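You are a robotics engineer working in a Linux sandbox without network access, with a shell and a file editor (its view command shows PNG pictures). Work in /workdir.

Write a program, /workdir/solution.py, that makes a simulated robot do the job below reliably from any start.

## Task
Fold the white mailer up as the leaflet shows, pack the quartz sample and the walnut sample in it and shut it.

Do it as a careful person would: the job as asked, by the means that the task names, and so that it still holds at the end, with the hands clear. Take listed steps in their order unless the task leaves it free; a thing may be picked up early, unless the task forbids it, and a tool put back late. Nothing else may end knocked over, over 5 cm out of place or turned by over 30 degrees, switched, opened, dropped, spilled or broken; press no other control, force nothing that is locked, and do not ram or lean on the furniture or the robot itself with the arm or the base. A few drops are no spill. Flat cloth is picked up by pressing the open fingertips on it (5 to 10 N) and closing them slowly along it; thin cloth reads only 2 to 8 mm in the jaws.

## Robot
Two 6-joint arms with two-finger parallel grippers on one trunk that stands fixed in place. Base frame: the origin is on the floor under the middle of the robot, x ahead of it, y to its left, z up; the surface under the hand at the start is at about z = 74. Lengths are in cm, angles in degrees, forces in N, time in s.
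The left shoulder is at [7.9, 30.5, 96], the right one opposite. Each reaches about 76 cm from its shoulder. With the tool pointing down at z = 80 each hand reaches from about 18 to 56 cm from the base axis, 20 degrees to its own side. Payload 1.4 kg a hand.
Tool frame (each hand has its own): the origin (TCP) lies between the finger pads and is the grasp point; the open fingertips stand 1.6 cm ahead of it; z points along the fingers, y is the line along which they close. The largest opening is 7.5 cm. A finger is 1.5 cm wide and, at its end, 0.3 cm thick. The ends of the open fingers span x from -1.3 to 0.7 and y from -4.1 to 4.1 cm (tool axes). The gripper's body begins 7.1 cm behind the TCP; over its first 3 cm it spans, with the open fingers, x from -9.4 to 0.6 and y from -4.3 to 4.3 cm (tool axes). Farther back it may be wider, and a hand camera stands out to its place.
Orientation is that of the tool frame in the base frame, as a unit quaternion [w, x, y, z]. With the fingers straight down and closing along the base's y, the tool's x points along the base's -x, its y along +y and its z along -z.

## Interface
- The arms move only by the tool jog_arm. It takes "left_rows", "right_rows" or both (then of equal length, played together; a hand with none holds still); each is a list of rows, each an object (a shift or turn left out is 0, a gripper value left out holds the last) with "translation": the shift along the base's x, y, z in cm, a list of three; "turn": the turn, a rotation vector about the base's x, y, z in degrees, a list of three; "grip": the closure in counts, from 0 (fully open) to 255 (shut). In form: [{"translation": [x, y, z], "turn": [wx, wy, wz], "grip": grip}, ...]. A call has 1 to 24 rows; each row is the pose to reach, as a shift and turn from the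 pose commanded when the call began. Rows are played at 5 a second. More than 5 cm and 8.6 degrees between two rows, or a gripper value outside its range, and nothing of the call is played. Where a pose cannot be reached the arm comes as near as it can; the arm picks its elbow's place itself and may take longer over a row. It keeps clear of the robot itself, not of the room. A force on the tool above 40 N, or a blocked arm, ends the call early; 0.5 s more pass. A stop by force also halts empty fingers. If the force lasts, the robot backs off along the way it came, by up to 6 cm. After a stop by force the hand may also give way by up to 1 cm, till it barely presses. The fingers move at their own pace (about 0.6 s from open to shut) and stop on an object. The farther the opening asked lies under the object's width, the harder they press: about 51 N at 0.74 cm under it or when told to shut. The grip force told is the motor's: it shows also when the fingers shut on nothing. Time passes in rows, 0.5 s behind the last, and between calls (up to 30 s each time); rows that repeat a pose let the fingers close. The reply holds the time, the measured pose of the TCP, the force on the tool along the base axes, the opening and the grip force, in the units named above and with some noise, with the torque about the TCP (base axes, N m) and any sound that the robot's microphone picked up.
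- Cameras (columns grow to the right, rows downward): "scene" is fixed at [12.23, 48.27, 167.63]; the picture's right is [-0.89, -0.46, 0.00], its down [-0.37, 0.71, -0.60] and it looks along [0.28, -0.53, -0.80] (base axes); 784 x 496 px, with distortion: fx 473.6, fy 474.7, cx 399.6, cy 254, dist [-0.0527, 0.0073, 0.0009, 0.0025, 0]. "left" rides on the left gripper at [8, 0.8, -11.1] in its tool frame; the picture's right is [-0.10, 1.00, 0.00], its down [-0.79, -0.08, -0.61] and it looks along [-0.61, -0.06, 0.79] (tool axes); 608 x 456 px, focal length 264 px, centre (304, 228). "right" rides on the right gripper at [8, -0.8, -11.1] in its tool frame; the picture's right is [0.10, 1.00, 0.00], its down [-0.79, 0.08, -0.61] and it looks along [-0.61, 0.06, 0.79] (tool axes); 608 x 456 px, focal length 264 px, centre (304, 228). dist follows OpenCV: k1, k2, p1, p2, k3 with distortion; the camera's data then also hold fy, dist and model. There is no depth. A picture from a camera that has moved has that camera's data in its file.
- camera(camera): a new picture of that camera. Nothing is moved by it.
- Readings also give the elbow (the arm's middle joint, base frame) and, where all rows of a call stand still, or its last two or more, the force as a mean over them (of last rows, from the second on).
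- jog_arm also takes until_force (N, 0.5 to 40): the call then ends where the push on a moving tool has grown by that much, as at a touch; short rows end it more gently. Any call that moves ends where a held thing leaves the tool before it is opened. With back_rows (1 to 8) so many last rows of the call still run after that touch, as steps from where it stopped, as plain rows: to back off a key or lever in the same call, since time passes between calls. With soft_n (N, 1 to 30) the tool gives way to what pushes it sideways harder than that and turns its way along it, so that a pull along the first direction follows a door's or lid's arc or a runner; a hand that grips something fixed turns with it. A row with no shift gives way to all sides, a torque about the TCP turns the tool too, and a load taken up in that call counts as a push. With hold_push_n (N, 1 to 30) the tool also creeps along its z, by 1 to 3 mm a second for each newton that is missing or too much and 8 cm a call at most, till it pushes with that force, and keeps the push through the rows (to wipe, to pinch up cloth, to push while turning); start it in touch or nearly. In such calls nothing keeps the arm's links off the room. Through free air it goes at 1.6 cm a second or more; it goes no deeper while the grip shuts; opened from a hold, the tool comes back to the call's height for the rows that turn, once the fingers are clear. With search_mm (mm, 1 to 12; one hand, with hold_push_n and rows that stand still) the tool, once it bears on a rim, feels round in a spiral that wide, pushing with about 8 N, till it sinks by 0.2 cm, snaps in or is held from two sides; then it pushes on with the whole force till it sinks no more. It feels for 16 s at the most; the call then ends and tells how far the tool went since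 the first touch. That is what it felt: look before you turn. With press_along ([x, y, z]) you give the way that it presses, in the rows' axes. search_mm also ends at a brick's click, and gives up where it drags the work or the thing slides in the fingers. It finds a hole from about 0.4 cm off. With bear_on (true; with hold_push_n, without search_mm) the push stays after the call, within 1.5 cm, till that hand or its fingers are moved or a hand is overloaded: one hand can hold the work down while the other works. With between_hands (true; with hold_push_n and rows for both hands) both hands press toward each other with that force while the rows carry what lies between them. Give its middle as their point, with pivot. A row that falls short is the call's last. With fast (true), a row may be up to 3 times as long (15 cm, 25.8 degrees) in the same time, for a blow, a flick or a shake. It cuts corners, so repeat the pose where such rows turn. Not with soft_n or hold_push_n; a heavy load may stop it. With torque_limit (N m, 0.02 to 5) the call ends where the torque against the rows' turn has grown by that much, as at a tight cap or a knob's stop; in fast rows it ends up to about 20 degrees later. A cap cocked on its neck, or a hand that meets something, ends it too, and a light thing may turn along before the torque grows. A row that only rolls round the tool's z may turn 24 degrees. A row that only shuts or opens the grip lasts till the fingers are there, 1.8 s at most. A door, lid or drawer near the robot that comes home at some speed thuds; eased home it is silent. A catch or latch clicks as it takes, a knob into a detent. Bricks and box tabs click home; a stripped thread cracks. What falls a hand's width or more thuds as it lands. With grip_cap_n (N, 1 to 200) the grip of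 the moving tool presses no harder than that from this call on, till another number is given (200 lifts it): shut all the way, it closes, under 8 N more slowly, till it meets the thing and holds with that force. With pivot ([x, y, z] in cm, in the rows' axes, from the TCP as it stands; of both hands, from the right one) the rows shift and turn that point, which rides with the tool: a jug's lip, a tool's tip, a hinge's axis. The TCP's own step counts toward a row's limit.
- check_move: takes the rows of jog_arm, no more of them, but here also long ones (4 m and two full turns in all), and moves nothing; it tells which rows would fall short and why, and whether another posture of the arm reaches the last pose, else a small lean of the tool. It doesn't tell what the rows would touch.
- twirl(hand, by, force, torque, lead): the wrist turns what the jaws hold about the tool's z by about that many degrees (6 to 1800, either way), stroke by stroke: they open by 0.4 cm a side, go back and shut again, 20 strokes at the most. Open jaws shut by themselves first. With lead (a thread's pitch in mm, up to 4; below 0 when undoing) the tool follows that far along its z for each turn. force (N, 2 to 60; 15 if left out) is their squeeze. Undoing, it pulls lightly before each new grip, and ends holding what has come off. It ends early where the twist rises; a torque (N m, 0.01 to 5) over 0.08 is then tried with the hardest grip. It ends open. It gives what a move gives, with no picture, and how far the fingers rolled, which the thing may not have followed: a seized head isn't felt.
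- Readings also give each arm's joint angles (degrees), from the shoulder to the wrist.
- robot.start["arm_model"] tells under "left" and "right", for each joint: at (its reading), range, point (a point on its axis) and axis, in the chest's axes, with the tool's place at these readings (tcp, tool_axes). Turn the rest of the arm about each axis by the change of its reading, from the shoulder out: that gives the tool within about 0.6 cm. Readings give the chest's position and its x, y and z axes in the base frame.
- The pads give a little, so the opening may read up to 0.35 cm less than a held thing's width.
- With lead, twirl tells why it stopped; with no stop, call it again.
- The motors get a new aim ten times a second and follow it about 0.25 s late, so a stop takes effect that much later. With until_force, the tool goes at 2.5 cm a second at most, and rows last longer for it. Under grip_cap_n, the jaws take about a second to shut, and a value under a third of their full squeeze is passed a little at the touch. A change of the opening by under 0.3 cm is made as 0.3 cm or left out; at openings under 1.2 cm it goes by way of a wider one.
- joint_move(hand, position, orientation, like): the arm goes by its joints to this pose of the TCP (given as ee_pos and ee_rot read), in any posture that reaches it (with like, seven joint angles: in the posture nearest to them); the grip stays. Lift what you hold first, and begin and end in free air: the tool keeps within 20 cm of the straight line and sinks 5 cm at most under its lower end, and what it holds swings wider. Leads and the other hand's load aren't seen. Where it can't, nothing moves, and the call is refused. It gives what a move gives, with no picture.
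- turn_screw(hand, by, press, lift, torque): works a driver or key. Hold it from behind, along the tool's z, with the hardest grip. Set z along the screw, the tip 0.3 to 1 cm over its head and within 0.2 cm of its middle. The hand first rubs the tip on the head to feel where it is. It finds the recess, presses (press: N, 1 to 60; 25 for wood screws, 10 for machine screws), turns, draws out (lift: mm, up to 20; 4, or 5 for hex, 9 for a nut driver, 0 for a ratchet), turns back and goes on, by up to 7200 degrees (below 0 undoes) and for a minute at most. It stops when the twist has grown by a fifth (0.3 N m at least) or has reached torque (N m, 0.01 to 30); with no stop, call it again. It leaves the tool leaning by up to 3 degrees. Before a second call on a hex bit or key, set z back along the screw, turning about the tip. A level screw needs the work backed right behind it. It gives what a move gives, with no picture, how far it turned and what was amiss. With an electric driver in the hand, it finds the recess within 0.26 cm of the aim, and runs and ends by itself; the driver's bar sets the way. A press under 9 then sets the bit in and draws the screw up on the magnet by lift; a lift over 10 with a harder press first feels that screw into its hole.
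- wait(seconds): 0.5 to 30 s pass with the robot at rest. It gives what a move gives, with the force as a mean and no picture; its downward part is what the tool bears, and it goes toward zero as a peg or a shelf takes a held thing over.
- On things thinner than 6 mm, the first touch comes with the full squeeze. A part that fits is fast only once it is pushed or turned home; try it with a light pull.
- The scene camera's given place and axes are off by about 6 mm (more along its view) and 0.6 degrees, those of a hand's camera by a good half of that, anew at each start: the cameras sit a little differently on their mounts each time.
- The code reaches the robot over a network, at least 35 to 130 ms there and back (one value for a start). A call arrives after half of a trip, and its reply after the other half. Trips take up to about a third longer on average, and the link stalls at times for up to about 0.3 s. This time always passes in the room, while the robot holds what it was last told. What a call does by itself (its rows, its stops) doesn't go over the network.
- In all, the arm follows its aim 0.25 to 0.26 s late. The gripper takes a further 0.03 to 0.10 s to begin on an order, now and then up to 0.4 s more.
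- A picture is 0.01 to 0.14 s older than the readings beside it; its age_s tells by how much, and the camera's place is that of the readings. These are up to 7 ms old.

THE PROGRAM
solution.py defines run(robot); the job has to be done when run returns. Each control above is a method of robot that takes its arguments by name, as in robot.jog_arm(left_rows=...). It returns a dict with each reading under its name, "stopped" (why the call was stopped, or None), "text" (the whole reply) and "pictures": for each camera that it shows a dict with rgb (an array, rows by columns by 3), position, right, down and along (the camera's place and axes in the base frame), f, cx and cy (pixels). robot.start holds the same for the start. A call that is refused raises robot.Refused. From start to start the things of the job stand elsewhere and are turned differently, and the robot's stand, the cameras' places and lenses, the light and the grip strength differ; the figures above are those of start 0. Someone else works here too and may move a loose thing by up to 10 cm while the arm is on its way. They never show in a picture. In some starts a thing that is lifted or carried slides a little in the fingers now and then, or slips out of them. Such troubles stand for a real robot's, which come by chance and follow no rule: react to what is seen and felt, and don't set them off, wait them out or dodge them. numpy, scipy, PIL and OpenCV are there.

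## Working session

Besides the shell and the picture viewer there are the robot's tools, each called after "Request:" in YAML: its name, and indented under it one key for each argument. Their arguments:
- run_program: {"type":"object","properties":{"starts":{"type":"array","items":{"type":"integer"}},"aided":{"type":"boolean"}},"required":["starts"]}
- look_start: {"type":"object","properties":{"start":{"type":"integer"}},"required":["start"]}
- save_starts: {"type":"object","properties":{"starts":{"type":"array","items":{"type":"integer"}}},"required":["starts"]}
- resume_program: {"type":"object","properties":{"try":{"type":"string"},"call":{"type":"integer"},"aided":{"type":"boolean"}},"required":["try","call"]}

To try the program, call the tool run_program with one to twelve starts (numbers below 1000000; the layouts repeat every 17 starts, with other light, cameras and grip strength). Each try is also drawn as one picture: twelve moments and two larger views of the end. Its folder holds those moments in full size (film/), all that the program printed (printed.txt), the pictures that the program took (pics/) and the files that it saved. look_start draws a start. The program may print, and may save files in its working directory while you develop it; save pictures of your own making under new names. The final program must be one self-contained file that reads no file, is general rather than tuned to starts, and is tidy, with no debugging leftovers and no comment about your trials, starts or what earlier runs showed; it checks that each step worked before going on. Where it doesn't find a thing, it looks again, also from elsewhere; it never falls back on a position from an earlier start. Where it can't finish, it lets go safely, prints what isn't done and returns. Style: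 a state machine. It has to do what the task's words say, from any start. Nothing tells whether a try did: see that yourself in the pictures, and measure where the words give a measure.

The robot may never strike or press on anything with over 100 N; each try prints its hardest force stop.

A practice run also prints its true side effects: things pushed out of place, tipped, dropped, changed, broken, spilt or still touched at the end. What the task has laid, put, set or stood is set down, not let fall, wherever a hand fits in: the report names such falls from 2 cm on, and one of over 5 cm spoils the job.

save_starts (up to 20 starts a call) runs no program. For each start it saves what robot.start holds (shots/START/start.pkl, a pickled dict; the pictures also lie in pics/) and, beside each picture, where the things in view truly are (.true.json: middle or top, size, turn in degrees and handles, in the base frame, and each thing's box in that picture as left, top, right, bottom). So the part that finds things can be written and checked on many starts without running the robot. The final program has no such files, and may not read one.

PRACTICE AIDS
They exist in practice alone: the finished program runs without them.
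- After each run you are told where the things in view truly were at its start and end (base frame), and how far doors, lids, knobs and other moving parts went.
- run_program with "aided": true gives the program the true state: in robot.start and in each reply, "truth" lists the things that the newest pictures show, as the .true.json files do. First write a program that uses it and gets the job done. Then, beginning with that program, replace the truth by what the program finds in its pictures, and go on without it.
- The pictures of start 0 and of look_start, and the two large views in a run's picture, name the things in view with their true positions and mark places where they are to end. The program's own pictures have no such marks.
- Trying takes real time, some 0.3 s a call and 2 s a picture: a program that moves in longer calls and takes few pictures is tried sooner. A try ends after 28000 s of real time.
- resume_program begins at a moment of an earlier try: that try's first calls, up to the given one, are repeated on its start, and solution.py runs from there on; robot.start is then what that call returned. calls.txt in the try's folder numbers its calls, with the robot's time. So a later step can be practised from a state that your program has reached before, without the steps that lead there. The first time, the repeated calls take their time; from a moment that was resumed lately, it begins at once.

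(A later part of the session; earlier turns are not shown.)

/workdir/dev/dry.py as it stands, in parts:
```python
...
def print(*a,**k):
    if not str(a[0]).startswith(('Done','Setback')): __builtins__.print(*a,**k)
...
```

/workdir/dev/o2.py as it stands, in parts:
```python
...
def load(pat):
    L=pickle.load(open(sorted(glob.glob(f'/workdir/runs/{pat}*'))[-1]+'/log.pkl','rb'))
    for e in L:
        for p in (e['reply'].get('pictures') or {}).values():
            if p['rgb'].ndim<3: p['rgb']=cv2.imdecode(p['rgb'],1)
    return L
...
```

```bash
cd /workdir; cat src/80_lid.py src/85_run.py; cat dev/faults.py; cat dev/c18.py; cat b.sh r.sh o.sh
```

```text
WING_R, WING_Z = 4.3, 11.6
TUCK, FORK_LEAN = 5.82, 55


class Closer(SideFolder, WallFolder):
    """Creases the tuck flap and the wings, and shuts the lid."""

    def fold_wing(self, side):
        """Push a wing round from behind till it nearly lies on the lid."""
        hand, name, place = WORKER[side], 'wing' + SIDES[side], self.held_box(WORKER[-side])
        at, lean = Stance(place, side), 68

        def push(angle):
            (c, s), gap = cos_sin(angle), np.interp(angle, (0, 150), (0.7, -0.2))
            back = at.axes @ heading(np.interp(angle, (20, 150), (-8, -42))) * cos_sin(lean)[1] + Z * cos_sin(lean)[0]
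            axes = axes_from(-back, np.cross(back, Z) * side)
            crease = carry(place.frames()['lid'], (side * WING_X, 11.95 + WING_Z - WALL, 0))
            tip = crease + at.axes @ (WING_R * c + gap * s, -WING_R * s + gap * c, 0)
            return pose(tip - axes @ TIP, axes)
        start = place.angles[name] - 30
        self.go(hand, push(start), SHUT)
        self.move({hand: [push(angle) for angle in np.linspace(start, 160, 44)]})
        self.rig.wait(6)
        self.trace('held')
        self.move({hand: [push(angle) for angle in np.linspace(160, 70, 12)] + [withdrawn(push(70), 3)]})
        self.mailer = place.folded({name: 88})

    def fold_wings(self):
        for side in (-1, 1):
            name = 'wing' + SIDES[side]
            for _ in range(4):
                if self.mailer.angles[name] > 76:
                    break
                self.face_front(0)
                self.hold(side)
                self.fold_wing(side)
                self.unhold(side)
                self.survey({'lid': (), name: (0, 45, 68)})
            else:
                raise Setback('a wing will not stay in')

    def on_lid(self, panel, radius, lid, tuck=0, gap=0.0):
        """A point outside the lid or the tuck flap, so far from its crease, as crosswise() counts places."""
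        frame = self.mailer.level().folded({'lid': lid, 'tuck': tuck}).frames()[panel]
        return self.crosswise().local(carry(frame, PANELS[panel].crease + (0, radius, -CARD / 2 - gap)))

    def lower_lid(self):
        """Bring the lid down, its wings inside the side walls, while a fingertip stops the front wall."""
        if self.mailer.angles['lid'] > 40:
            return
        self.slide_box(Mailer.lying(max(38.0, self.edge + 8.5), 7, 180))
        at, hand, mate = self.crosswise(), 'right', 'left'
        stop = at.hand((0, -FLOOR_Y, 5.0), (0, -68))

        def push(angle, gap=0.0):
            tip = self.on_lid('lid', np.interp(angle, (0, 40), (10.2, 8.8)), angle, gap=gap)
            return at.hand(tip, (0, np.interp(angle, (0, 90), (58, 20))))
        start = self.mailer.angles['lid']
        self.go(mate, withdrawn(stop, 2), SHUT)
        self.go(hand, push(start, 2.5), SHUT)
        self.confirm()
        self.move({mate: [stop], hand: [push(start, 0.6)]}, step=1)
        self.trace('stopped')
        self.move({hand: [push(angle) for angle in np.linspace(start, 62, 32)]})
        self.trace('lid 62')
        self.move({mate: [withdrawn(stop, 8)]})
        self.move({hand: [push(angle) for angle in np.linspace(62, 90, 12)]})
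        self.rig.wait(5)
        self.trace('down')
        self.move({hand: [push(angle) for angle in np.linspace(90, 45, 10)] + [push(45, 2.5)]})
        self.mailer = self.mailer.folded({'lid': 52})
        self.survey({'lid': (20, 36, 44, 60)})
        if self.mailer.angles['lid'] < 40:
            raise Setback('the lid has not taken its crease')

    def back_up(self):
        """Set two fingertips behind the back wall, unless they are there."""
        at, hand = self.crosswise(), 'right'
        stops = [at.hand((0, FLOOR_Y + 0.35, 5.3), (0, lean), camera) for lean in (72, 62, 50) for camera in (90, -90)]
        if min(apart(stop, self.rig.target[hand])[0] for stop in stops) > 1.2:
            stop = max(stops, key=lambda tool: min(1.5, self.merit(hand, [withdrawn(tool, 2), tool])))
            self.go(hand, withdrawn(stop, 2), 6.0)
            self.confirm()
            self.move({hand: [stop]}, step=1)

    def lead_tuck(self, jaws, way):
        """Take the jaws through states of the lid and the flap, aiming beyond by what the two hands give way."""
        rig, backward, backer, tucker = self.rig, self.crosswise().axes[:, 1], 'right', 'left'
        before = rig.strain(backer)
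        for a, b in zip(way, way[1:]):
            give = np.clip((rig.strain(tucker) - rig.strain(backer) + before) @ backward, 0, 1.5) * backward
            rows = [jaws(*state) for state in np.linspace(a, b, 7)[1:]]
            self.move({tucker: [moved(tool, give) for tool, _ in rows]}, {tucker: [width for _, width in rows]})
            self.trace(str(np.round(b)))

    def crease_tuck(self):
        """Catch the tuck flap's end under the fingers' slanted edges, bend it down and push it toward the hinge."""
        if self.mailer.angles['tuck'] > 45:
            return
        self.back_up()
        at, hand = self.crosswise(), 'left'

        def jaws(lid, tuck, lean):
            return at.hand(self.on_lid('tuck', TUCK, lid, tuck), (0, -lean), -90) @ pose((1.6, 0, 1.05)), 5.0
        start = self.mailer.angles['lid'], self.mailer.angles['tuck'], 0
        self.go(hand, moved(jaws(*start)[0], at.axes @ (0, -2, 2.5)), 5.0)
        self.lead_tuck(jaws, [start, start, (88, 0, 0), (87, 40, 0), (83, 50, 28), (68, 70, 32), (55, 90, 32), (44, 108, 32)])
        self.rig.wait(4)
        self.trace('held')
        rows = [jaws(*state)[0] for state in np.linspace((44, 108, 32), (58, 55, 32), 10)]
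        self.move({hand: rows + [moved(rows[-1], at.axes @ (0, -3, 1))]})
        self.mailer = self.mailer.folded({'lid': 50, 'tuck': 62})
        self.survey({'lid': (42, 58), 'tuck': (0, 25, 45)}, [hand])
        if self.mailer.angles['tuck'] < 45:
            raise Setback('the tuck flap has not taken its crease')

    def tuck_in(self):
        """Push the tuck flap in with one finger, and with the other press its crease down till it is behind the wall."""
        if self.tucked():
            return
        self.back_up()
        at, hand = self.crosswise(), 'left'
        across = np.array([0, *cos_sin(FORK_LEAN)])

        def jaws(lid, tuck, radius, slack):
            lower = self.on_lid('tuck', radius, lid, tuck)
            width = (self.on_lid('tuck', 0, lid, tuck) - lower) @ across + slack
            return at.hand(lower + across * width / 2, (0, -FORK_LEAN)), width
        start = self.mailer.angles['lid'], self.mailer.angles['tuck'], 4.2, 2.0
        tool, width = jaws(*start)
        self.go(hand, withdrawn(tool, 2.5), width)
        self.lead_tuck(jaws, [start, start, (52, 82, 4.2, 2.0), (52, 100, 4.2, 1.8), (50, 110, 4.2, 1.2), (52, 110, 4.2, 0),
                              (60, 109, 3.7, 0), (68, 105, 3.2, 0.1)])
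        away = moved(self.rig.target[hand], at.axes @ (across + (0, -2, 0.3)))
        self.move({hand: [*(between(self.rig.target[hand], away, share) for share in (0.2, 0.4, 0.6, 0.8, 1)), withdrawn(away, 2)]},
                  {hand: self.rig.jaws[hand] + np.array([0.4, 0.8, 1.2, 1.6, 2, 2])})
        self.trace('let go')
        self.mailer = self.mailer.folded({'lid': 70, 'tuck': 103})
        self.survey({'lid': (44, 52, 60, 76, 88), 'tuck': (66, 85)}, [hand])
        if not self.tucked():
            raise Setback('the tuck flap is not behind the front wall')

    def tucked(self):
        """Whether the tuck flap's end is below the front wall's top, and not outside it."""
        _, y, z = self.on_lid('tuck', TUCK, self.mailer.angles['lid'], self.mailer.angles['tuck'])
        return z < WALL and y > -FLOOR_Y - 0.5

    def press_lid(self):
        at, hand = self.crosswise(), 'left'

        def press(angle, gap=0.0):
            return at.hand(self.on_lid('lid', 9.3, angle, gap=gap), (0, -10))
        self.go(hand, press(self.mailer.angles['lid'], 2.5), SHUT)
        self.move({hand: [press(angle) for angle in np.linspace(self.mailer.angles['lid'], 90, 6)]}, step=1)
        self.bear_down(hand, press(90), 15)
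        self.rig.wait(6)
        self.trace('pressed')
        self.move({hand: [press(90, 5)]}, step=1)
        self.mailer = self.mailer.folded({'lid': 90, 'tuck': 90})
        self.survey({'lid': (55, 70, 80), 'tuck': ()})
        if self.mailer.angles['lid'] < 87:
            raise Setback('the lid does not stay shut')



# ------------------------------------------------------------------ the state machine

WALLS, TOP = ('back', 'front'), ('lid', 'tuck')
EARS, WINGS = (tuple(name for name in HINGES if kind in name) for kind in ('ear', 'wing'))
DOUBLE_WALLS = tuple(side_creases(side) for side in SIDES)
TRIES = 4

State = collections.namedtuple('State', 'purpose after_success after_setback creases')
STATES = {
    'explore': State('find the things on the bench', 'clear_samples', 'explore', ()),
    'clear_samples': State('move the samples aside', 'drag_blank', 'clear_samples', ()),
    'drag_blank': State('slide the blank to the edge', 'take_front', 'drag_blank', WALLS),
    'take_front': State('take hold of the front wall', 'start_back', 'drag_blank', WALLS),
    'start_back': State('crease the back wall', 'raise_back', 'drag_blank', WALLS),
    'raise_back': State('raise the back wall', 'start_front', 'drag_blank', WALLS),
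    'start_front': State('crease the front wall', 'raise_front', 'drag_blank', WALLS),
    'raise_front': State('raise the front wall', 'fold_ears', 'raise_front', WALLS),
    'fold_ears': State('fold the ears in', 'make_sides', 'fold_ears', WALLS + EARS),
    'make_sides': State('roll and lock the side walls', 'pack_samples', 'make_sides', WALLS + DOUBLE_WALLS),
    'pack_samples': State('pack the samples', 'fold_wings', 'pack_samples', ('lid',)),
    'fold_wings': State("fold the lid's wings in", 'lower_lid', 'fold_wings', ('lid',) + WINGS),
    'lower_lid': State('crease the lid', 'crease_tuck', 'lower_lid', TOP),
    'crease_tuck': State('crease the tuck flap', 'tuck_in', 'lower_lid', TOP),
    'tuck_in': State('tuck the flap in', 'press_lid', 'lower_lid', TOP),
    'press_lid': State('shut the lid', None, 'lower_lid', TOP),
}


class Job(Closer, Dragger, Packer):
    """Works through the states; after a setback it lets go, takes stock and goes on from what it finds."""

    def release(self):
        """Set down what is carried, take the strain off both hands, open them and draw them back."""
        rig = self.rig
        for hand in HANDS:
            if self.holds_sample(hand):
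                self.feel_down(hand)
            self.holding.discard(hand)
            rig.move({hand: [rig.tool(hand)]}, step=1, grip_cap_n=200)
            if rig.opening(hand) > 0.1:
                rig.move({}, {hand: min(OPEN, rig.opening(hand) + 2)}, rest=3)
        for hand in HANDS:
            if self.room(hand).clearance([rig.joints(hand)])[0] < 2:
                rig.move({hand: [withdrawn(rig.target[hand], 5)]}, step=1)

    def take_stock(self, state):
        """See anew where the mailer lies, and how far the creases that a state works on are folded."""
        self.release()
        self.exacting = True
        if state != 'explore':
            self.survey(dict.fromkeys(STATES[state].creases, (0, 15, 30, 45, 60, 75, 90)))

    def stand_clear(self):
        for hand in HANDS:
            try:
                self.park(hand)
            except Setback:
                self.rig.move({hand: [withdrawn(self.rig.target[hand], 10)]})

    def run(self, state='explore'):
        setbacks, upset = collections.Counter(), False
        while state and setbacks[state] < TRIES:
            try:
                if upset:
                    self.take_stock(state)
                self.trace('STATE ' + state)
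                getattr(self, state)()
                state, upset = STATES[state].after_success, False
            except (Setback, self.rig.robot.Refused) as setback:
                print(f'Setback while trying to {STATES[state].purpose}: {setback}.')
                self.trace(f'SETBACK {setback}')
                setbacks[state] += 1
                if setbacks[state] < TRIES:
                    state, upset = STATES[state].after_setback, True
        if state:
            self.release()
            left = list(STATES.values())[list(STATES).index(state):]
            print('Not done: ' + '; '.join(step.purpose for step in left) + '.')
        else:
            print('Done: the mailer is folded, packed and shut.')
        self.stand_clear()


def run(robot):
    Job(robot).run()
MAXSB=5
# layout by the blank's yaw -> list of (state, hand, x at which it slips or share of the way aside)
FAULTS = {-74: [('pack', 'left', 17)], -167: [('pack', 'left', 11.5)], -72: [('pack', 'left', 8)], -121: [('pack', 'right', 10)],
          162: [('pack', 'right', 3), ('aside', 'left', .4)], -70: [('pack', 'right', 7)], -173: [('pack', 'right', 14), ('aside', 'right', .5)], -58: [('pack', 'left', 4)]}
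def hook(J):
    yaw = J.rig.robot.truth['white mailer']['yaw']; todo = list(globals().get('FORCE') or next((v for k, v in FAULTS.items() if abs(k - yaw) < .6), []))
    real = J.set_down; rig = J.rig
    def set_down(hand, way, opening):
        f = next((f for f in todo if f[1] == hand and (f[0] == 'pack') == (len(way) > 4)), None)
        if f:
            todo.remove(f)
            def once(*a, **k):
                del rig.move
                path = way[1:6] + [between(way[5], way[6], 1 - f[2] / 17)] if f[0] == 'pack' else [way[1], between(way[1], way[2], f[2])]
                rig.move({hand: path}, step=2); rig.move({}, {hand: 6.2}, rest=2); rig.move({}, {hand: SHUT}, rest=3)
                out('* FAULT', f); return False
            rig.move = once
        return real(hand, way, opening)
    J.set_down = set_down
HIDE = True
def main(robot):
    J = make(robot, Job); trace = J.trace; count = [0]
    def things():
        T = robot.truth; B = inverse(true_mailer(T).frame)
        return ' '.join(f"{n[0]}{T[n + ' sample']['centre'][:2]} in{carry(B, T[n + ' sample']['centre']).round(1)} t{T[n + ' sample']['tilt']}" for n in ('quartz', 'walnut') if n + ' sample' in T)
    def t(tag, hands=HANDS):
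        if tag.startswith('STATE'):
            show(J.rig, '*' + tag[6:]); J.save()
            if tag[6:] == 'fold_wings': out('*', things())
            if tag[6:] == globals().get('UNTIL'): raise RuntimeError('until')
            return
        if tag.startswith('SETBACK'):
            import traceback, sys; out('*', [f'{t.name}:{t.lineno}' for t in traceback.extract_tb(sys.exc_info()[2])][1:])
            trace('*' + tag, hands); count[0] += 1
            if count[0] >= globals().get('MAXSB', 3): raise RuntimeError('stop')
            return
        trace(tag, hands)
        if tag == 'seen' and 'white mailer' in robot.fresh:
            m, T = J.fit.mailer, true_mailer(robot.truth)
            bad = {short(n): round(a - T.angles[n]) for n, a in m.angles.items() if abs(a - T.angles[n]) > 6 and not (n[-1] in '+-' and n[:4] != 'wing' and abs(T.angles[n] - 90) < 12) and not ('ear' in n and T.angles[n] < 0)}
            d = (m.centre - T.centre)[:2]
            if bad or np.abs(d).max() > .6 or abs(wrap(m.yaw - T.yaw)) > 2 or J.fit.share() < .55: out(f'* [{robot.n}] misfit {d.round(1)} {wrap(m.yaw - T.yaw):.0f} {bad} share {J.fit.share():.2f}')
        if tag in ('down', 'taken') and hands != HANDS or tag[:4] == 'felt': out('*   ', tag, things())
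    J.trace = t
    if 'hook' in globals(): hook(J)
    J.run(globals().get('FROM', 'explore')); J.rig.wait(10); J.peek('*end'); out('*', things())
#!/bin/bash
# b.sh experiment [statefile]
cd /workdir; cat src/[1-8]*.py dev/dbg2.py dev/aid2.py $2 dev/$1.py > solution.py; python -c "exec(open('solution.py').read())"
#!/bin/bash
# r.sh RUN n FROM [extra python] : builds the dev job to resume at the state before program call n+1
cd /workdir; python dev/mkstate.py $1 $2 && echo "FROM='$3'; $4" >> /tmp/state.txt && cat /tmp/hook.py >> /tmp/state.txt; ./b.sh c18 /tmp/state.txt
#!/bin/bash
cd /workdir; n=${1:-$(ls -d runs/* | tail -1 | cut -c6-8)}; for d in runs/${n}_*; do echo "== $d"; grep '\*\|^   !\|FAIL' $d/out.txt | grep -v "heard': 'click, click'" | cut -c1-210; done; date
```

```bash
cd /workdir; grep -n "" runs/063_start24/out.txt | sed -n '1,400p' | grep -n -A28 -B14 "SETBACK" | cut -c1-260 | head -120; cat dev/aid2.py dev/dbg2.py | head -150
```

```text
1-1:[0 t=0 w0.0] *explore: [42.5, -5.8, 74.1] y162.0 t0 
2-2:SAVE 0
3-3:      seen [42.4 -5.8 74.2] y161.7 t0  (0.90 of 2037)
4-4:[66 t=125] seen: [42.5, -5.8, 74.1] y162.0 t0 
5-5:[66 t=125] samples [(array([38.5, 25.5]), 172), (array([49.5, -42]), 176)] edge 23.3: [42.5, -5.8, 74.1] y162.0 t0 
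6-6:[66 t=125 w7.0] *clear_samples: [42.5, -5.8, 74.1] y162.0 t0 
7-7:SAVE 66
8-8:[70 t=140] taken: [42.5, -5.8, 74.1] y162.0 t0  | l s[0.1 0 -0.1] F[-2 0 2] o4.97
9-9:*    taken q[38.4, 25.5] in[13.6 -28.5 0.8] t0 w[49.9, -42.0] in[-18.2 32.1 0.8] t0
10-10:* FAULT ('aside', 'left', 0.4)
11-11:[73 t=145] down: [42.5, -5.8, 74.1] y162.0 t0  | l s[-0 -0.1 -0] F[-3 -1 0] o4.95
12-12:*    down q[43.2, 35.4] in[12.1 -39.4 0.8] t0 w[49.9, -42.0] in[-18.2 32.1 0.8] t0
13-13:* ['clear_samples:1337', 'set_down:2189', 'set_down:1316']
14:14:[74 t=147 w8.2] *SETBACK a sample's way is blocked: [42.5, -5.8, 74.1] y162.0 t0  | l s[-2.2 -2.1 -0.9] F[2 8 21] o4.95 | r s[0 -0.1 0] F[1 0 -0] o7.5
15-15:   ! 75 stopped in row 5 (left hand): the force on the tool changed by as much as was asked; the c {}
16-16:      seen [42.4 -5.9 74.2] y161.6 t0  (0.80 of 611)
17-17:[85 t=164] seen: [42.5, -5.8, 74.1] y162.0 t0 
18-18:[85 t=164 w9.1] *clear_samples: [42.5, -5.8, 74.1] y162.0 t0 
19-19:SAVE 85
20-20:[91 t=176] taken: [42.5, -5.8, 74.1] y162.0 t0  | l s[0.2 0.2 0.1] F[0 -1 2] o4.97
21-21:*    taken q[40.9, 27.3] in[11.8 -31 0.8] t0 w[49.9, -42.0] in[-18.2 32.1 0.8] t0
22-22:[93 t=181] down: [42.5, -5.8, 74.1] y162.0 t0  | l s[0.3 0.2 -0] F[3 2 3] o4.97
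23-23:*    down q[49.8, 49.8] in[10.2 -55.1 0.8] t0 w[49.9, -42.0] in[-18.2 32.1 0.8] t0
24-24:[99 t=192] taken: [42.5, -5.8, 74.1] y162.0 t0  | r s[-0.1 0.1 -0] F[-2 1 2] o4.92
25-25:*    taken q[49.8, 49.8] in[10.2 -55.1 0.8] t0 w[49.9, -42.0] in[-18.2 32.1 0.8] t0
26-26:[101 t=196] down: [42.5, -5.8, 74.1] y162.0 t0  | r s[0.1 0.2 -0.1] F[-1 1 6] o4.92
27-27:*    down q[49.8, 49.8] in[10.2 -55.1 0.8] t0 w[32.6, -50.1] in[-4.3 45.2 0.8] t0
28-28:[103 t=199 w11.1] *drag_blank: [42.5, -5.8, 74.1] y162.0 t0 
29-29:SAVE 103
30-30:      seen [42.4 -5.8 74.2] y161.7 t0  (0.79 of 572)
31-31:[108 t=207] seen: [42.5, -5.8, 74.1] y162.0 t0 
32-32:[111 t=218] pressed: [42.9, -5.5, 74.2] y162.0 t0  | l s[0.2 0.2 -0.4] F[-1 1 8] o0.0 | r s[-0.5 -0.2 -0.7] F[-12 -9 28] o0.0
33-33:[112 t=222] short [array([-2.21, 1.95, -0]), array([-1.86, 0.0935, -0])]: [39.1, 9.5, 74.2] y-178.0 t0  | l s[-2.2 2 -0.6] F[3 -4 10] o0.0 | r s[-1.9 0.1 -0.7] F[0 -5 11] o0.0
34-34:[113 t=224] short [array([-0.553, 0.28, -0]), array([0.153, -0.76, -0])]: [37.6, 10.7, 74.2] y-179.0 t0  | l s[-2.8 2.2 -0.6] F[5 -4 10] o0.0 | r s[-1.7 -0.7 -0.8] F[2 2 2] o0.0
35-35:[114 t=225] short [array([-0.158, -0.00479, -0]), array([0.457, -0.303, -0])]: [37.2, 10.9, 74.2] y-179.0 t0  | l s[-2.9 2.2 -0.6] F[5 -5 8] o0.0 | r s[-1.3 -1 -0.9] F[2 4 2] o0.0
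36-36:      seen [37.1 10.9 74.2] y-178.9 t0  (0.80 of 521)
37-37:[120 t=235] seen: [37.2, 10.9, 74.2] y-179.0 t0 
38-38:[123 t=244] pressed: [37.2, 10.9, 74.2] y-179.0 t0  | l s[0.2 0.2 -0.5] F[-1 1 18] o0.0 | r s[0.1 0.1 -0.4] F[-2 -3 19] o0.0
39-39:[124 t=246] short [array([-1.72, 2.34, -0]), array([-1.6, 2.11, -0])]: [37.0, 11.4, 74.2] y-179.0 t0  | l s[-1.7 2.3 -0.6] F[3 -5 11] o0.0 | r s[-1.6 2.1 -0.4] F[4 -8 19] o0.0
40-40:[125 t=248] short [array([-0.488, 0.0643, -0]), array([-0.254, 0.0166, -0])]: [35.9, 13.2, 74.2] y-180.0 t0  | l s[-2.2 2.4 -0.6] F[4 -5 10] o0.0 | r s[-1.9 2.1 -0.4] F[4 -7 21] o0.0
41-41:      seen [35.7 13.3 74.2] y-179.3 t0  (0.80 of 535)
42-42:[131 t=256] seen: [35.9, 13.3, 74.2] y-179.0 t0 
--
103-103:      seen [37.2 4.5 74.2] y-90.7 t0 back=77 fe+=85 (0.87 of 388)
104-104:[302 t=669] seen: [37.3, 4.4, 74.1] y-91.0 t0 back=76
105-105:[310 t=687] nudged: [37.3, 4.4, 74.2] y-91.0 t0  | l s[0 0.2 0.3] F[4 -1 -1] o0.0 | r s[0.1 -0 -0.4] F[-2 -6 17] o0.23
106-106:[315 t=702] lowered: [37.6, 4.6, 74.2] y-91.0 t0 o-=19 i-=9 | l s[0.1 0 0.4] F[0 3 -2] o0.0 | r s[-0.2 -0.2 -0.4] F[-3 -8 14] o0.23
107-107:[318 t=712] upright: [37.7, 4.6, 74.1] y-91.0 t0 i-=12 | l s[-0.1 -0.2 0.4] F[-1 6 6] o5.63 | r s[-0.2 -0.2 -0.4] F[-2 -6 14] o0.23
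108-108:[319 t=717] bend 120: [37.7, 4.6, 74.1] y-91.0 t0 i-=18 | l s[-0.4 -0.5 0.1] F[-2 6 7] o4.81 | r s[-0.2 -0.2 -0.4] F[-3 -6 13] o0.23
109-109:[320 t=722] bend 160: [37.7, 4.6, 74.1] y-91.0 t0 i-=59 | l s[-0.5 -0.1 -0.1] F[1 3 4] o2.83 | r s[-0.2 -0.2 -0.4] F[-2 -7 14] o0.23
110-110:[321 t=724] pinched: [37.7, 4.6, 74.1] y-91.0 t0 i-=106 | l s[-0.6 0 -0.3] F[0 -0 11] o0.85 | r s[-0.2 -0.3 -0.4] F[-2 -5 12] o0.23
111-111:   ! 323  {'heard': 'click, click'}
112-112:[323 t=728] light: [37.7, 4.6, 74.2] y-91.0 t0 i-=99 | l s[0.1 0 0.2] F[2 -0 0] o0.9 | r s[-0.2 -0.3 -0.4] F[-2 -5 12] o0.23
113-113:[324 t=730] dragged: [37.7, 4.6, 74.1] y-91.0 t0 i-=99 | l s[0.1 -0.1 -0.4] F[-8 4 27] o0.9 | r s[-0.2 -0.3 -0.4] F[-1 -5 11] o0.23
114-114:[327 t=736] above: [37.7, 4.6, 74.2] y-91.0 t0 i-=98 | l s[0.1 0.2 0.2] F[-1 2 0] o0.0 | r s[-0.2 -0.3 -0.4] F[-2 -4 13] o0.23
115-115:   ! 333 stopped in row 2 (left hand): the force on the tool passed its limit at 41 N (the readings {}
116-116:* ['make_sides:1837', 'lock_side:1814', 'bear_down:1043', 'move:1030']
117:117:[333 t=743 w64.5] *SETBACK a move was cut short: [37.7, 4.6, 74.2] y-91.0 t0  | l s[0 0 0] F[-6 2 17] o0.09 | r s[-0.3 -0.3 -0.6] F[0 -0 1] o0.23
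118-118:      seen [37.7 4.7 74.2] y-91.3 t0 fe+=85 r+=-3 i+=3 r-=65 i-=75 (0.86 of 447)
119-119:[343 t=757] seen: [37.7, 4.6, 74.1] y-91.0 t0 
120-120:[343 t=757 w65.5] *make_sides: [37.7, 4.6, 74.1] y-91.0 t0 
121-121:SAVE 343
122-122:      seen [37.6 4.5 74.2] y-91.3 t0 fe+=85 r+=-3 i+=3 r-=65 i-=75 (0.84 of 386)
123-123:[347 t=770] seen: [37.7, 4.6, 74.1] y-91.0 t0 
124-124:      seen [37.3 4.3 74.2] y-89.8 t0 fe+=85 r+=-3 i+=3 r-=65 i-=75 (0.85 of 422)
125-125:[357 t=787] seen: [37.3, 4.2, 74.1] y-90.0 t0 
126-126:      seen [37.3 4.4 74.2] y-89.8 t0 fe+=85 r+=-3 i+=3 r-=65 i-=75 (0.88 of 301)
127-127:[361 t=792] seen: [37.3, 4.2, 74.1] y-90.0 t0 
128-128:[371 t=811] pinched: [37.7, 4.3, 74.2] y-90.0 t0  | l s[0.2 -0.1 0.5] F[-2 2 4] o0.87 | r s[-0.2 -0.2 -0.9] F[-1 -4 14] o0.25
129-129:[373 t=816] light: [37.7, 4.4, 74.2] y-90.0 t0  | l s[0.2 -0.1 0.6] F[0 0 1] o0.9 | r s[-0.2 -0.3 -0.9] F[-3 -4 12] o0.25
130-130:[374 t=817] dragged: [37.7, 4.4, 74.1] y-90.0 t0  | l s[0.2 -0.1 0] F[-7 4 22] o0.9 | r s[-0.3 -0.3 -0.9] F[-1 -4 13] o0.25
131-131:[377 t=823] above: [37.7, 4.4, 74.2] y-90.0 t0  | l s[0.2 -0.1 0.6] F[-1 1 0] o0.0 | r s[-0.2 -0.3 -0.9] F[-1 -4 13] o0.25
132-132:   ! 381 stopped in row 3 (left hand): the force on the tool passed its limit at 40 N (the readings {}
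133-133:* ['make_sides:1837', 'lock_side:1814', 'bear_down:1043', 'move:1030']
134:134:[381 t=828 w72.3] *SETBACK a move was cut short: [37.7, 4.4, 74.2] y-90.0 t0  | l s[0 0 0] F[-5 2 16] o0.07 | r s[-0.3 -0.3 -1] F[0 -1 1] o0.25
135-135:      seen [37.8 4.3 74.2] y-90.6 t0 fe+=85 i+=2 r-=65 i-=75 (0.87 of 450)
136-136:[391 t=843] seen: [37.8, 4.2, 74.1] y-91.0 t0 
137-137:[391 t=843 w73.4] *make_sides: [37.8, 4.2, 74.1] y-91.0 t0 
138-138:SAVE 391
139-139:      seen [37.7 4.2 74.2] y-90.5 t0 fe+=85 i+=2 r-=65 i-=75 (0.84 of 386)
140-140:[395 t=855] seen: [37.8, 4.2, 74.1] y-91.0 t0 
141-141:      seen [37.5 4.2 74.2] y-89.6 t0 fe+=85 i+=2 r-=64 i-=75 (0.85 of 426)
142-142:[405 t=871] seen: [37.5, 4.1, 74.1] y-90.0 t0 
143-143:      seen [37.4 4.3 74.2] y-89.5 t0 fe+=85 i+=2 r-=64 i-=75 (0.89 of 304)
144-144:[409 t=876] seen: [37.5, 4.1, 74.1] y-90.0 t0 
145-145:[421 t=898] pinched: [37.8, 4.2, 74.1] y-90.0 t0  | l s[0.3 -0.1 0.5] F[-0 -1 4] o0.85 | r s[-0.2 -0.3 -1.3] F[-2 -6 15] o0.25
146-146:[423 t=902] light: [37.8, 4.3, 74.2] y-90.0 t0  | l s[0.2 0 0.6] F[1 -0 0] o0.9 | r s[-0.2 -0.3 -1.3] F[-2 -4 13] o0.25
147-147:[424 t=903] dragged: [37.8, 4.3, 74.1] y-90.0 t0  | l s[0.2 -0.1 0] F[-10 4 23] o0.9 | r s[-0.2 -0.3 -1.3] F[-1 -5 12] o0.25
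148-148:[427 t=909] above: [37.9, 4.4, 74.2] y-90.0 t0  | l s[0.2 0 0.6] F[1 -1 -0] o0.0 | r s[-0.2 -0.4 -1.3] F[-2 -4 12] o0.25
149-149:   ! 431 stopped in row 3 (left hand): the force on the tool passed its limit at 41 N (the readings {}
150-150:* ['make_sides:1837', 'lock_side:1814', 'bear_down:1043', 'move:1030']
151:151:[431 t=914 w80.1] *SETBACK a move was cut short: [37.9, 4.4, 74.2] y-90.0 t0  | l s[0 0 0] F[-6 3 16] o0.09 | r s[-0.3 -0.4 -1.4] F[1 -0 0] o0.25
152-152:      seen [38 3.9 74.2] y-90.9 t0 fe+=85 r-=74 (0.85 of 466)
153-153:[441 t=929] seen: [38.0, 3.9, 74.1] y-91.0 t0 
154-154:[441 t=929 w81.2] *make_sides: [38.0, 3.9, 74.1] y-91.0 t0 
155-155:SAVE 441
156-156:      seen [37.8 3.8 74.2] y-90.9 t0 fe+=85 r-=74 (0.85 of 397)
157-157:[445 t=940] seen: [38.0, 3.9, 74.1] y-91.0 t0 
158-158:      seen [37.7 3.9 74.2] y-90.1 t0 fe+=85 r-=73 (0.84 of 433)
159-159:[455 t=955] seen: [37.7, 3.8, 74.1] y-90.0 t0 
160-160:      seen [37.6 3.9 74.2] y-90.0 t0 fe+=85 r-=73 (0.86 of 311)
161-161:[459 t=961] seen: [37.7, 3.8, 74.1] y-90.0 t0 
162-162:[471 t=982] pinched: [38.0, 3.9, 74.2] y-91.0 t0  | l s[0.3 -0.1 0.6] F[1 -2 -0] o0.87 | r s[-0.3 -0.2 -1.4] F[-0 -1 5] o0.25
163-163:[473 t=986] light: [38.0, 4.0, 74.2] y-91.0 t0  | l s[0.3 0 0.6] F[0 -0 0] o0.92 | r s[-0.3 -0.2 -1.4] F[-2 -0 6] o0.25
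164-164:[474 t=988] dragged: [38.1, 4.0, 74.1] y-91.0 t0  | l s[0.3 -0.1 0.1] F[-7 3 19] o0.92 | r s[-0.3 -0.3 -1.4] F[-1 -0 4] o0.25
165-165:[477 t=994] above: [38.1, 4.0, 74.2] y-91.0 t0  | l s[0.2 -0.1 0.6] F[0 -0 -1] o0.0 | r s[-0.3 -0.3 -1.4] F[-0 -2 6] o0.25
166-166:   ! 482 stopped in row 2 (left hand): the force on the tool passed its limit at 42 N (the readings {}
167-167:* ['make_sides:1837', 'lock_side:1814', 'bear_down:1043', 'move:1030']
168:168:[482 t=999 w87.6] *SETBACK a move was cut short: [38.1, 4.0, 74.2] y-91.0 t0  | l s[0 0 0] F[-4 2 14] o0.53 | r s[-0.3 -0.3 -1.4] F[0 -2 2] o0.25
169-169:FAIL RuntimeError('stop') ['run:2083', 't:2206']
class Aid:
    fit = None
    def trace(s, tag, hands=HANDS):
        if tag == 'seen':
            m = s.fit.mailer; out(f"      seen {m.centre.round(1)} y{m.yaw:.1f} t{math.degrees(math.acos(min(1, m.frame[2, 2]))):.0f} " + ' '.join(f'{short(n)}={a:.0f}' for n, a in m.angles.items() if abs(a) > 1.5 and not (HIDE and n[:3] not in ('lid', 'tuc', 'win') and abs(a - 90) < 4.5)), f'({s.fit.share():.2f} of {len(s.fit.sure)})'); hands = ()
        show(s.rig, tag, hands)
    def snapshot(s):
        if s.mailer is None: return None
        return dict(errors=s.rig.calibration.errors.round(3).tolist(), frame=s.mailer.frame.round(5).tolist(), angles={k: round(float(a), 1) for k, a in s.mailer.angles.items()}, edge=s.edge, packed=list(s.packed), locked=list(s.locked), command={h: c.round(5).tolist() for h, c in s.rig.command.items()}, target={h: c.round(5).tolist() for h, c in s.rig.target.items()}, holding=list(s.holding), jaws={h: float(j) for h, j in s.rig.jaws.items()}, samples={k: f.round(4).tolist() for k, f in s.samples.items()}, clutter=[(k, int(np.flatnonzero(r)[0]), int(np.flatnonzero(r)[-1])) for k, r in enumerate(s.clutter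 == 0) if r.any()])
    def save(s):
        out('SAVE', s.rig.robot.n); open(f'state{s.rig.robot.n}.txt', 'w').write('STATE=' + repr(s.snapshot()) + '\n')
    def restore(s):
        s.rig.calibration = Calibration(np.array(STATE['errors'])); s.mailer = Mailer(np.array(STATE['frame']), STATE['angles']); s.edge = STATE['edge']; s.packed = list(STATE["packed"]); s.locked = set(STATE['locked']); s.holding.update(STATE.get('holding', ()))
        s.rig.command = {h: np.array(c) for h, c in STATE['command'].items()}; s.rig.target = {h: np.array(c) for h, c in STATE['target'].items()}; s.rig.jaws = STATE['jaws']; s.samples = {k: np.array(f) for k, f in STATE['samples'].items()}
        m = np.zeros(GRID.shape[:2], bool)
        for k, a, b in STATE['clutter']: m[k, a:b + 1] = True
        s.clutter = distance_map(m)
    def peek(s, tag, cameras=('left', 'right')):
        for c in cameras: s.rig.robot.camera(camera=c)
        s.trace(tag)
def make(robot, *bases):
    P = robot.start.setdefault('pictures', {})
    for c in CAMERAS:
        if c not in P: P[c] = robot.camera(camera=c)['pictures'][c]
    J = type('J', (Aid, *bases), {})(robot); robot.job = J
    if 'STATE' in globals(): J.restore()
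    return J
def run(robot):
    def guarded(spy):
        try: main(spy)
        except Exception as e:
            import traceback; out('FAIL', repr(e), [f'{t.name}:{t.lineno}' for t in traceback.extract_tb(e.__traceback__)][2:])
        for c in CAMERAS: spy.camera(camera=c)
    dev_run(robot, guarded)
# ---- dev only
import pickle, time
T0 = time.time()
LOG = []; OUT = []; HIDE = False
KNOWN = ('stopped','text','time_s','pictures','truth','chest position','chest axes','taken','stops so far')
def out(*a):
    OUT.append(' '.join(str(x) for x in a)); open('out.txt', 'w').write('\n'.join(OUT) + '\n')
np.set_printoptions(suppress=True, precision=2, linewidth=220, formatter={'float_kind': lambda v: f'{v:.3g}'})
def packed(r):
    r = dict(r); r['pictures'] = {c: {**p, 'rgb': cv2.imencode('.jpg', p['rgb'], [cv2.IMWRITE_JPEG_QUALITY, 97])[1]} for c, p in (r.get('pictures') or {}).items()}
    return r
class Spy:
    def __init__(s, robot): s.r = robot; s.start = robot.start; s.Refused = robot.Refused; s.n = 0; s.truth = {t['name']: t for t in robot.start.get('truth') or []}; s.fresh = set(s.truth); s.t = 0; s.rig = None; s.job = None
    def __getattr__(s, name):
        def f(**k):
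            before = s.job.snapshot() if s.job else None
            r = getattr(s.r, name)(**k); s.n += 1; s.t = r.get('time_s', s.t)
            if r.get('truth') is not None: s.fresh = {t['name'] for t in r['truth']}; s.truth.update({t['name']: t for t in r['truth']})
            LOG.append(dict(kind=name, n=s.n, args={a: b for a, b in k.items() if not a.endswith('rows')}, reply=packed(r), rows={a: b[-1] for a, b in k.items() if a.endswith('rows')}, before=before))
            if name not in ('camera', 'check_move'):
                extra = {a: b for a, b in r.items() if a not in KNOWN and not any(a.endswith(e) for e in ('ee_pos','ee_rot','contact_force','moment','opening','grasp_force','joint angles','elbow','mean force',"tool's z of"))}
                if extra or r.get('stopped'): out('   !', s.n, (r.get('stopped') or '')[:90], str({a: b for a, b in extra.items() if not a.startswith('stopped')})[:200])
            return r
        return f
TN = {'front wall':'front','back wall':'back','lid':'lid','tuck flap':'tuck'}
for _w, _t in (('right','+'),('left','-')):
    TN.update({f'{_w} front ear':'front ear'+_t, f'{_w} back ear':'back ear'+_t, f'{_w} outer wall':'outer'+_t, f'{_w} wall top':'rim'+_t, f'{_w} inner wall':'inner'+_t, f'{_w} lid wing':'wing'+_t})
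def short(n): return ''.join(w[0] for w in n[:-1].split()) + n[-1] if n[-1] in '+-' else n
def true_angles(T): return {TN[n[13:]]: t['now'] for n, t in T.items() if 'now' in t and n[13:] in TN}
def true_mailer(T):
    m = T['white mailer']; return Mailer.lying(*m['centre'][:2], m['yaw'], true_angles(T))
def show(g, tag='', hands=()):
    s = g.robot; m = s.truth.get('white mailer'); txt = ''
    if m: txt = f"{m['centre']} y{m['yaw']} t{m['tilt']}{'' if 'white mailer' in s.fresh else '?'} " + ' '.join(f"{short(TN[n[13:]])}={t['now']:.0f}{'' if n in s.fresh else '?'}" for n, t in s.truth.items() if 'now' in t and abs(t['now']) > 1.5 and not (TN[n[13:]][:3] not in ('lid', 'tuc', 'win') and HIDE and abs(t['now'] - 90) < 4.5))
    for h in hands: txt += f" | {h[0]} s{g.strain(h).round(1)} F{g.force(h).round()} o{g.opening(h)}"
    out(f'[{s.n} t={s.t:.0f}' + (f' w{(time.time() - T0) / 60:.1f}' if tag[0] == '*' else '') + f'] {tag}: {txt}')
def dev_run(robot, main):
    spy = Spy(robot); LOG.append(dict(kind='start', n=0, reply=dict(robot.start)))
    try: main(spy)
    finally: pickle.dump(LOG, open('log.pkl', 'wb'))
```

```bash
cd /workdir; cat dev/o2.py | head -60; cat > /tmp/a.py <<'E'
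import pickle,sys,numpy as np
L=pickle.load(open('runs/063_start24/log.pkl','rb'))
for e in L:
    if e['n'] in list(range(326,335))+list(range(376,383))+list(range(476,483)) and e['kind']=='jog_arm':
        r=e['reply']; print(e['n'], r['left_ee_pos'], r['left_contact_force'], r.get('left_mean force'), r['left_opening'], e['rows'].get('left_rows',{}).get('translation'), (r['stopped'] or '')[:300])
print([e['reply']['text'] for e in L if e['n']==333][0][:2500])
E
python /tmp/a.py
```

```text
import sys,glob,pickle,time
for _f in sorted(glob.glob('/workdir/src/[1-6]*.py')): exec(compile(open(_f).read(),_f,'exec'))
exec(open('/workdir/dev/dbg2.py').read())
def load(pat):
    L=pickle.load(open(sorted(glob.glob(f'/workdir/runs/{pat}*'))[-1]+'/log.pkl','rb'))
    for e in L:
        for p in (e['reply'].get('pictures') or {}).values():
            if p['rgb'].ndim<3: p['rgb']=cv2.imdecode(p['rgb'],1)
    return L
class Fake:
    def __init__(s,start): s.start=start; s.Refused=Exception
def views_of(L,cal=None,lo=0,hi=1e9):
    g=Rig(Fake(L[0]['reply'])); V=[]; T={t['name']:t for t in L[0]['reply'].get('truth') or []}
    if cal: g.calibration=cal
    for e in L[1:]:
        r=e['reply']; T.update({t['name']:t for t in r.get('truth') or []})
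        if e['kind']=='camera':
            if lo<=e['n']<=hi: c=e['args']['camera']; v=g.view(c,r['pictures'][c]); v.n=e['n']; v.truth=dict(T); v.reply=g.reply; v.before=e.get('before'); V.append(v)
        elif 'left_ee_pos' in r: g.reply=r
    return V
def overlay(v,m,scale=1,reach=3):
    im=cv2.resize(v.rgb,None,fx=scale,fy=scale,interpolation=cv2.INTER_CUBIC); c=cv2.resize(v.clear,None,fx=scale,fy=scale)
    im[cv2.morphologyEx((c>.5).astype('u1'),cv2.MORPH_GRADIENT,np.ones((2,2)))>0]=(0,120,255)
    e=Edges(v,m); o,s=e.search(reach)
    for p,a,b in zip(e.pixels,o,s): cv2.circle(im,tuple((((p+.5)*scale-.5)*16).astype(int)),24,(0,200,0) if b>.5 and abs(a)<1.5 else (255,200,0) if b>.5 else (255,0,0),-1,cv2.LINE_AA,4)
    cv2.putText(im,f'{getattr(v,"n","")} {v.camera}',(4,14),0,.5,(255,0,255),1)
    return im
def sheet(ims,cols=2,name='a.png',scale=1):
    ims=[np.dstack([i]*3) if i.ndim==2 else i for i in ims]
    h=max(i.shape[0] for i in ims); w=max(i.shape[1] for i in ims); M=np.zeros((h*-(-len(ims)//cols),w*cols,3),'u1')
    for k,i in enumerate(ims): M[k//cols*h:k//cols*h+i.shape[0],k%cols*w:k%cols*w+i.shape[1]]=i
    cv2.imwrite('/workdir/pics/'+name,cv2.resize(M,None,fx=scale,fy=scale,interpolation=cv2.INTER_AREA)[...,::-1])
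def state_of(pat,n=None):
    d=sorted(glob.glob(f'/workdir/runs/{pat}*'))[-1]; f=f'{d}/state{n}.txt' if n else sorted(glob.glob(d+'/state*.txt'))[0]
    return eval(open(f).read()[6:])
def cal_of(pat): return Calibration(np.array(state_of(pat)['errors']))
def brief(m): return f"{m.centre.round(1)} y{m.yaw:.1f} t{math.degrees(math.acos(min(1,m.frame[2,2]))):.1f} "+' '.join(f'{short(n)}={a:.0f}' for n,a in m.angles.items() if abs(a)>1.2)
def calib(V,guess):
    errors=np.zeros((3,18))
    for h in HANDS: errors[CAMERAS.index(h),12:15]=mount_shift([v for v in V if v.camera==h])
    c=Calibration(errors)
    for v in V: v.place(c)
    return Fit(V,guess,c,ON_BENCH,{},(30,20,12,8,5,3,2),True)
326 [36.81, 14.05, 82.98] [0.1, -0.3, -1.2] None 2.48 [0.04576526628802213, 0.026382455368544555, 6.336335935238381] 
327 [36.81, 13.84, 83.03] [-1.4, 1.6, 0.1] [-0.86, 1.0, -0.15] 0.0 [-0.0014468220916796781, -0.1507847764586021, 0.0016258170469001243] 
328 [36.75, 13.85, 82.25] [-3.7, 0.7, 14.5] [-3.85, 1.37, 13.71] 0.0 [-0.008468907391943503, -0.005116326499280177, -1.199057742147076] 
329 [36.77, 13.93, 82.09] [-6.7, 1.3, 24.6] [-7.7, 1.29, 25.48] 0.0 [-0.0028486954009636634, -0.0016903119404858558, -0.39964081457860345] 
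330 [36.74, 13.93, 81.98] [-7.4, 1.9, 26.4] [-7.4, 2.03, 26.97] 0.0 [-0.0014286630546465062, -0.0008426254588140836, -0.19981151627574434] 
331 [36.66, 13.99, 81.78] [-7.5, 2.6, 28.2] [-8.04, 2.45, 27.87] 0.0 [-0.001431376176903143, -0.0008410373406420035, -0.1998054662492592] 
332 [36.65, 14.0, 81.7] [-10.1, 2.6, 32.4] [-9.68, 2.72, 33.4] 0.0 [-0.0014339615569198827, -0.0008395264128573388, -0.19979932696081448] 
333 [36.87, 13.99, 82.17] [-5.8, 2.2, 16.6] None 0.09 [-0.0014364152977464073, -0.0008380950781745611, -0.1997931008070708] stopped in row 2 (left hand): the force on the tool passed its limit at 41 N (the readings are from after the stop); the commanded pose is now the measured one
334 [36.87, 13.99, 82.17] [-5.1, 1.7, 16.1] None 0.07 [-0.002659363609581078, 0.0016187066049031529, -0.0012822949345263623] 
376 [36.48, 14.03, 82.69] [2.0, -1.2, -1.7] None 2.48 [0.04882316050321123, 0.028125041987690835, 6.726149325096387] 
377 [36.41, 13.88, 82.72] [-0.6, 1.0, 0.1] [-0.41, 0.26, -0.73] 0.0 [0.0009403359819870616, -0.15081719999910526, 0.00163892441709379] 
378 [36.41, 13.84, 82.14] [-3.9, 2.4, 21.0] [-5.19, 1.1, 20.06] 0.0 [-0.00850643865053513, -0.005143229102438696, -1.1990522497417118] 
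379 [36.34, 13.95, 81.85] [-7.3, 2.5, 26.6] [-7.9, 2.75, 27.08] 0.0 [-0.002861126087942978, -0.0016989088337719949, -0.39963890283058845] 
380 [36.3, 13.96, 81.74] [-11.2, 3.6, 30.1] [-9.81, 4.02, 29.86] 0.0 [-0.0014348679846776236, -0.0008468599702009527, -0.1998105439967901] 
381 [36.5, 14.0, 82.21] [-5.2, 1.8, 16.5] [-11.55, 3.42, 37.05] 0.07 [-0.0014375755692768166, -0.0008452310591362533, -0.19980448264095685] stopped in row 3 (left hand): the force on the tool passed its limit at 40 N (the readings are from after the stop); the commanded pose is now the measured one
382 [36.51, 13.99, 82.2] [-4.7, 1.4, 16.6] None 0.07 [-0.0026386899094248406, 0.0016141270061353907, -0.001226197265637552] 
476 [36.85, 13.61, 82.65] [-0.9, 0.3, -2.6] None 2.46 [0.04832356781414404, 0.029175302553859694, 6.803116658729721] 
477 [36.82, 13.52, 82.64] [0.4, -0.1, -0.9] [0.26, 0.27, -0.94] 0.0 [0.0002637231183229005, -0.1508154383924758, 0.0016546361069913473] 
478 [36.8, 13.48, 82.2] [-4.9, -0.1, 19.7] [-4.78, 1.36, 19.47] 0.0 [-0.008333391932353607, -0.005264600108752404, -1.1990609722876542] 
479 [36.73, 13.56, 81.89] [-7.2, 2.0, 26.1] [-7.73, 2.31, 27.5] 0.0 [-0.0028018395840376797, -0.00174029803338982, -0.39964349461503446] 
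480 [36.7, 13.59, 81.74] [-7.2, 2.3, 28.6] [-7.76, 2.35, 29.41] 0.0 [-0.0014049390150603358, -0.000867722065283516, -0.19981318847271723] 
481 [36.7, 13.58, 81.69] [-10.2, 3.4, 33.9] [-10.28, 3.24, 33.61] 0.0 [-0.0014074616150594466, -0.0008662020604361942, -0.1998073691121931] 
482 [36.8, 13.56, 82.1] [-3.8, 1.5, 14.4] None 0.53 [-0.001409862061287015, -0.0008647583902678946, -0.19980146731268178] stopped in row 2 (left hand): the force on the tool passed its limit at 42 N (the readings are from after the stop); the commanded pose is now the measured one
time_s: 742.6
left_ee_pos: [36.87, 13.99, 82.17]
left_ee_rot: [0.249, 0.031, 0.968, 0.013]
left_contact_force: [-5.8, 2.2, 16.6]
left_moment: [-0.03, 0.06, 0.0]
left_opening: 0.09
left_grasp_force: 4.8
left_joint angles: [31.7, 14.7, 0.0, 128.3, 12.1, 105.3, 24.7]
left_elbow: [13.39, 25.41, 121.49]
right_ee_pos: [31.27, 1.37, 79.21]
right_ee_rot: [0.243, -0.639, 0.695, 0.225]
right_contact_force: [0.2, -0.4, 1.2]
right_moment: [0.12, 0.11, -0.03]
right_opening: 0.23
right_grasp_force: 49.7
right_joint angles: [44.7, 26.3, 0.0, 124.4, -1.8, 66.0, -33.7]
right_elbow: [15.7, -20.41, 119.7]
left joints allow a turn about the tool's z of: [60.0, -90.0]
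chest position: [-0.03, -0.0, 96.0]
chest axes: [[1.0, 0.0, 0.0003], [0.0, 1.0, 0.0], [-0.0003, 0.0, 1.0]]
stops so far: 1, the hardest at 41 N
stopped in row 2 (left hand): the force on the tool passed its limit at 41 N (the readings are from after the stop); the commanded pose is now the measured one
```

```bash
cd /workdir; cat > /tmp/a.py <<'E'
import pickle,sys,glob,numpy as np
for d in sorted(glob.glob('runs/06[23]_*')+glob.glob('runs/05[67]_*')+glob.glob('runs/061*')):
    try: L=pickle.load(open(d+'/log.pkl','rb'))
    except Exception as e: continue
    prev=None
    for e in L:
        r=e['reply']
        if 'left_ee_pos' not in r or e['kind'] in('camera','check_move'): continue
        if e['kind']=='jog_arm' and (r.get('stopped') or any('reach' in k for k in r)):
            mv=[k[:-5] for k in e['rows']]
            o=[h for h in ('left','right') if h not in mv]
            txt=(r.get('stopped') or str([ (k,r[k]) for k in r if 'reach' in k]))
            print(d[5:],e['n'],mv,txt[:60].replace('stopped in ',''),'|',txt[-45:])
            for h in o: print('      ',h,prev[h+'_contact_force'],r[h+'_contact_force'],np.round(np.array(r[h+'_ee_pos'])-prev[h+'_ee_pos'],2))
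        prev=r
E
python /tmp/a.py
```

```text
062_start17 330 ['left'] row 3 (left hand): the held thing left the tool;  | l; the commanded pose is now the measured one
       right [-2.1, -5.3, 11.9] [-0.3, -1.0, 1.5] [0.   0.07 0.11]
062_start25 317 ['left'] row 3 (left hand): the held thing left the tool;  | l; the commanded pose is now the measured one
       right [-1.9, -6.6, 11.0] [-0.2, -1.2, 2.8] [0.04 0.06 0.13]
062_start30 351 ['left'] row 3 (left hand): the held thing left the tool;  | l; the commanded pose is now the measured one
       right [-1.1, -4.5, 12.0] [-0.4, -2.0, 2.5] [-0.02  0.1   0.09]
062_start30 393 ['right'] row 3 (right hand): the held thing left the tool; | l; the commanded pose is now the measured one
       left [-1.2, 5.4, 13.0] [0.2, 1.4, 3.1] [ 0.04 -0.04  0.09]
062_start36 329 ['left'] row 3 (left hand): the held thing left the tool;  | l; the commanded pose is now the measured one
       right [-2.3, -6.1, 12.5] [-1.3, -3.4, 3.0] [0.02 0.03 0.12]
063_start18 143 ['left'] [('left hand out of reach, approached as far as the arm can' | t's body; short by 0.4 cm and 0.0 degrees)")]
       right [-0.8, -1.9, 3.3] [-1.4, -1.8, 1.7] [-0.01 -0.01 -0.01]
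063_start20 419 ['left'] [('left hand out of reach, approached as far as the arm can' | ther arm; short by 1.2 cm and 2.0 degrees)')]
       right [-1.2, -0.5, -0.1] [-0.9, -0.4, 0.0] [0.01 0.   0.  ]
063_start22 385 ['right'] row 3 (right hand): the held thing left the tool; | l; the commanded pose is now the measured one
       left [-1.2, 3.9, 10.8] [0.5, 1.8, 1.6] [ 0.   -0.02  0.04]
063_start22 440 ['left'] row 5 (left hand): the force on the tool changed  |  the row's line, as far along as the tool got
       right [0.1, 0.4, 0.0] [-0.2, 0.6, 0.7] [ 0.01  0.   -0.01]
063_start23 331 ['right'] row 3 (right hand): the held thing left the tool; | l; the commanded pose is now the measured one
       left [-1.0, 4.9, 10.4] [-0.4, 1.7, 2.0] [ 0.   -0.03  0.06]
063_start23 426 ['right'] [('right hand out of reach, approached as far as the arm can | ther arm; short by 0.7 cm and 1.0 degrees)')]
       left [-1.3, -0.8, -0.6] [0.1, -0.2, 0.2] [ 0.    0.   -0.01]
063_start23 464 ['right'] row 5 (right hand): the force on the tool passed  | ); the commanded pose is now the measured one
       left [1.0, -0.4, 0.1] [0.1, 0.2, 0.4] [ 0.   -0.01 -0.01]
063_start24 75 ['left'] row 5 (left hand): the force on the tool changed  |  the row's line, as far along as the tool got
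       right [0.8, 0.4, -0.3] [0.3, -1.3, -0.2] [ 0.   -0.02  0.  ]
063_start24 333 ['left'] row 2 (left hand): the force on the tool passed i | ); the commanded pose is now the measured one
       right [-1.8, -3.7, 10.9] [0.2, -0.4, 1.2] [0.05 0.02 0.13]
063_start24 381 ['left'] row 3 (left hand): the force on the tool passed i | ); the commanded pose is now the measured one
       right [-2.4, -4.8, 11.8] [0.4, -0.6, 0.6] [ 0.   -0.01  0.1 ]
063_start24 431 ['left'] row 3 (left hand): the force on the tool passed i | ); the commanded pose is now the measured one
       right [-0.4, -3.6, 10.7] [0.8, -0.3, 0.4] [0.02 0.03 0.09]
063_start24 482 ['left'] row 2 (left hand): the force on the tool passed i | ); the commanded pose is now the measured one
       right [0.2, -0.2, 3.7] [0.0, -2.5, 1.7] [ 0.   -0.01  0.04]
063_start26 505 ['right'] row 16 (right hand): the force on the tool change |  the row's line, as far along as the tool got
       left [-0.8, 0.4, 0.4] [-2.2, 0.2, -1.1] [ 0.02 -0.01  0.02]
063_start28 333 ['left'] row 3 (left hand): the held thing left the tool;  | l; the commanded pose is now the measured one
       right [-1.5, -4.1, 10.4] [-0.6, -2.7, 3.3] [0.01 0.02 0.1 ]
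063_start29 459 ['left'] row 18 (left hand): the force on the tool changed |  the row's line, as far along as the tool got
       right [0.0, 0.8, 0.8] [0.2, -1.2, -0.2] [ 0.   -0.01 -0.01]
063_start29 665 ['left'] row 2 (left hand): the force on the tool passed i | ); the commanded pose is now the measured one
       right [-0.6, -3.0, -0.1] [0.8, -0.5, 0.9] [-0.01 -0.07 -0.04]
063_start29 725 ['left'] row 3 (left hand): the force on the tool passed i | ); the commanded pose is now the measured one
       right [0.1, -1.7, -0.3] [1.0, -0.3, 0.0] [-0.02 -0.04 -0.04]
```

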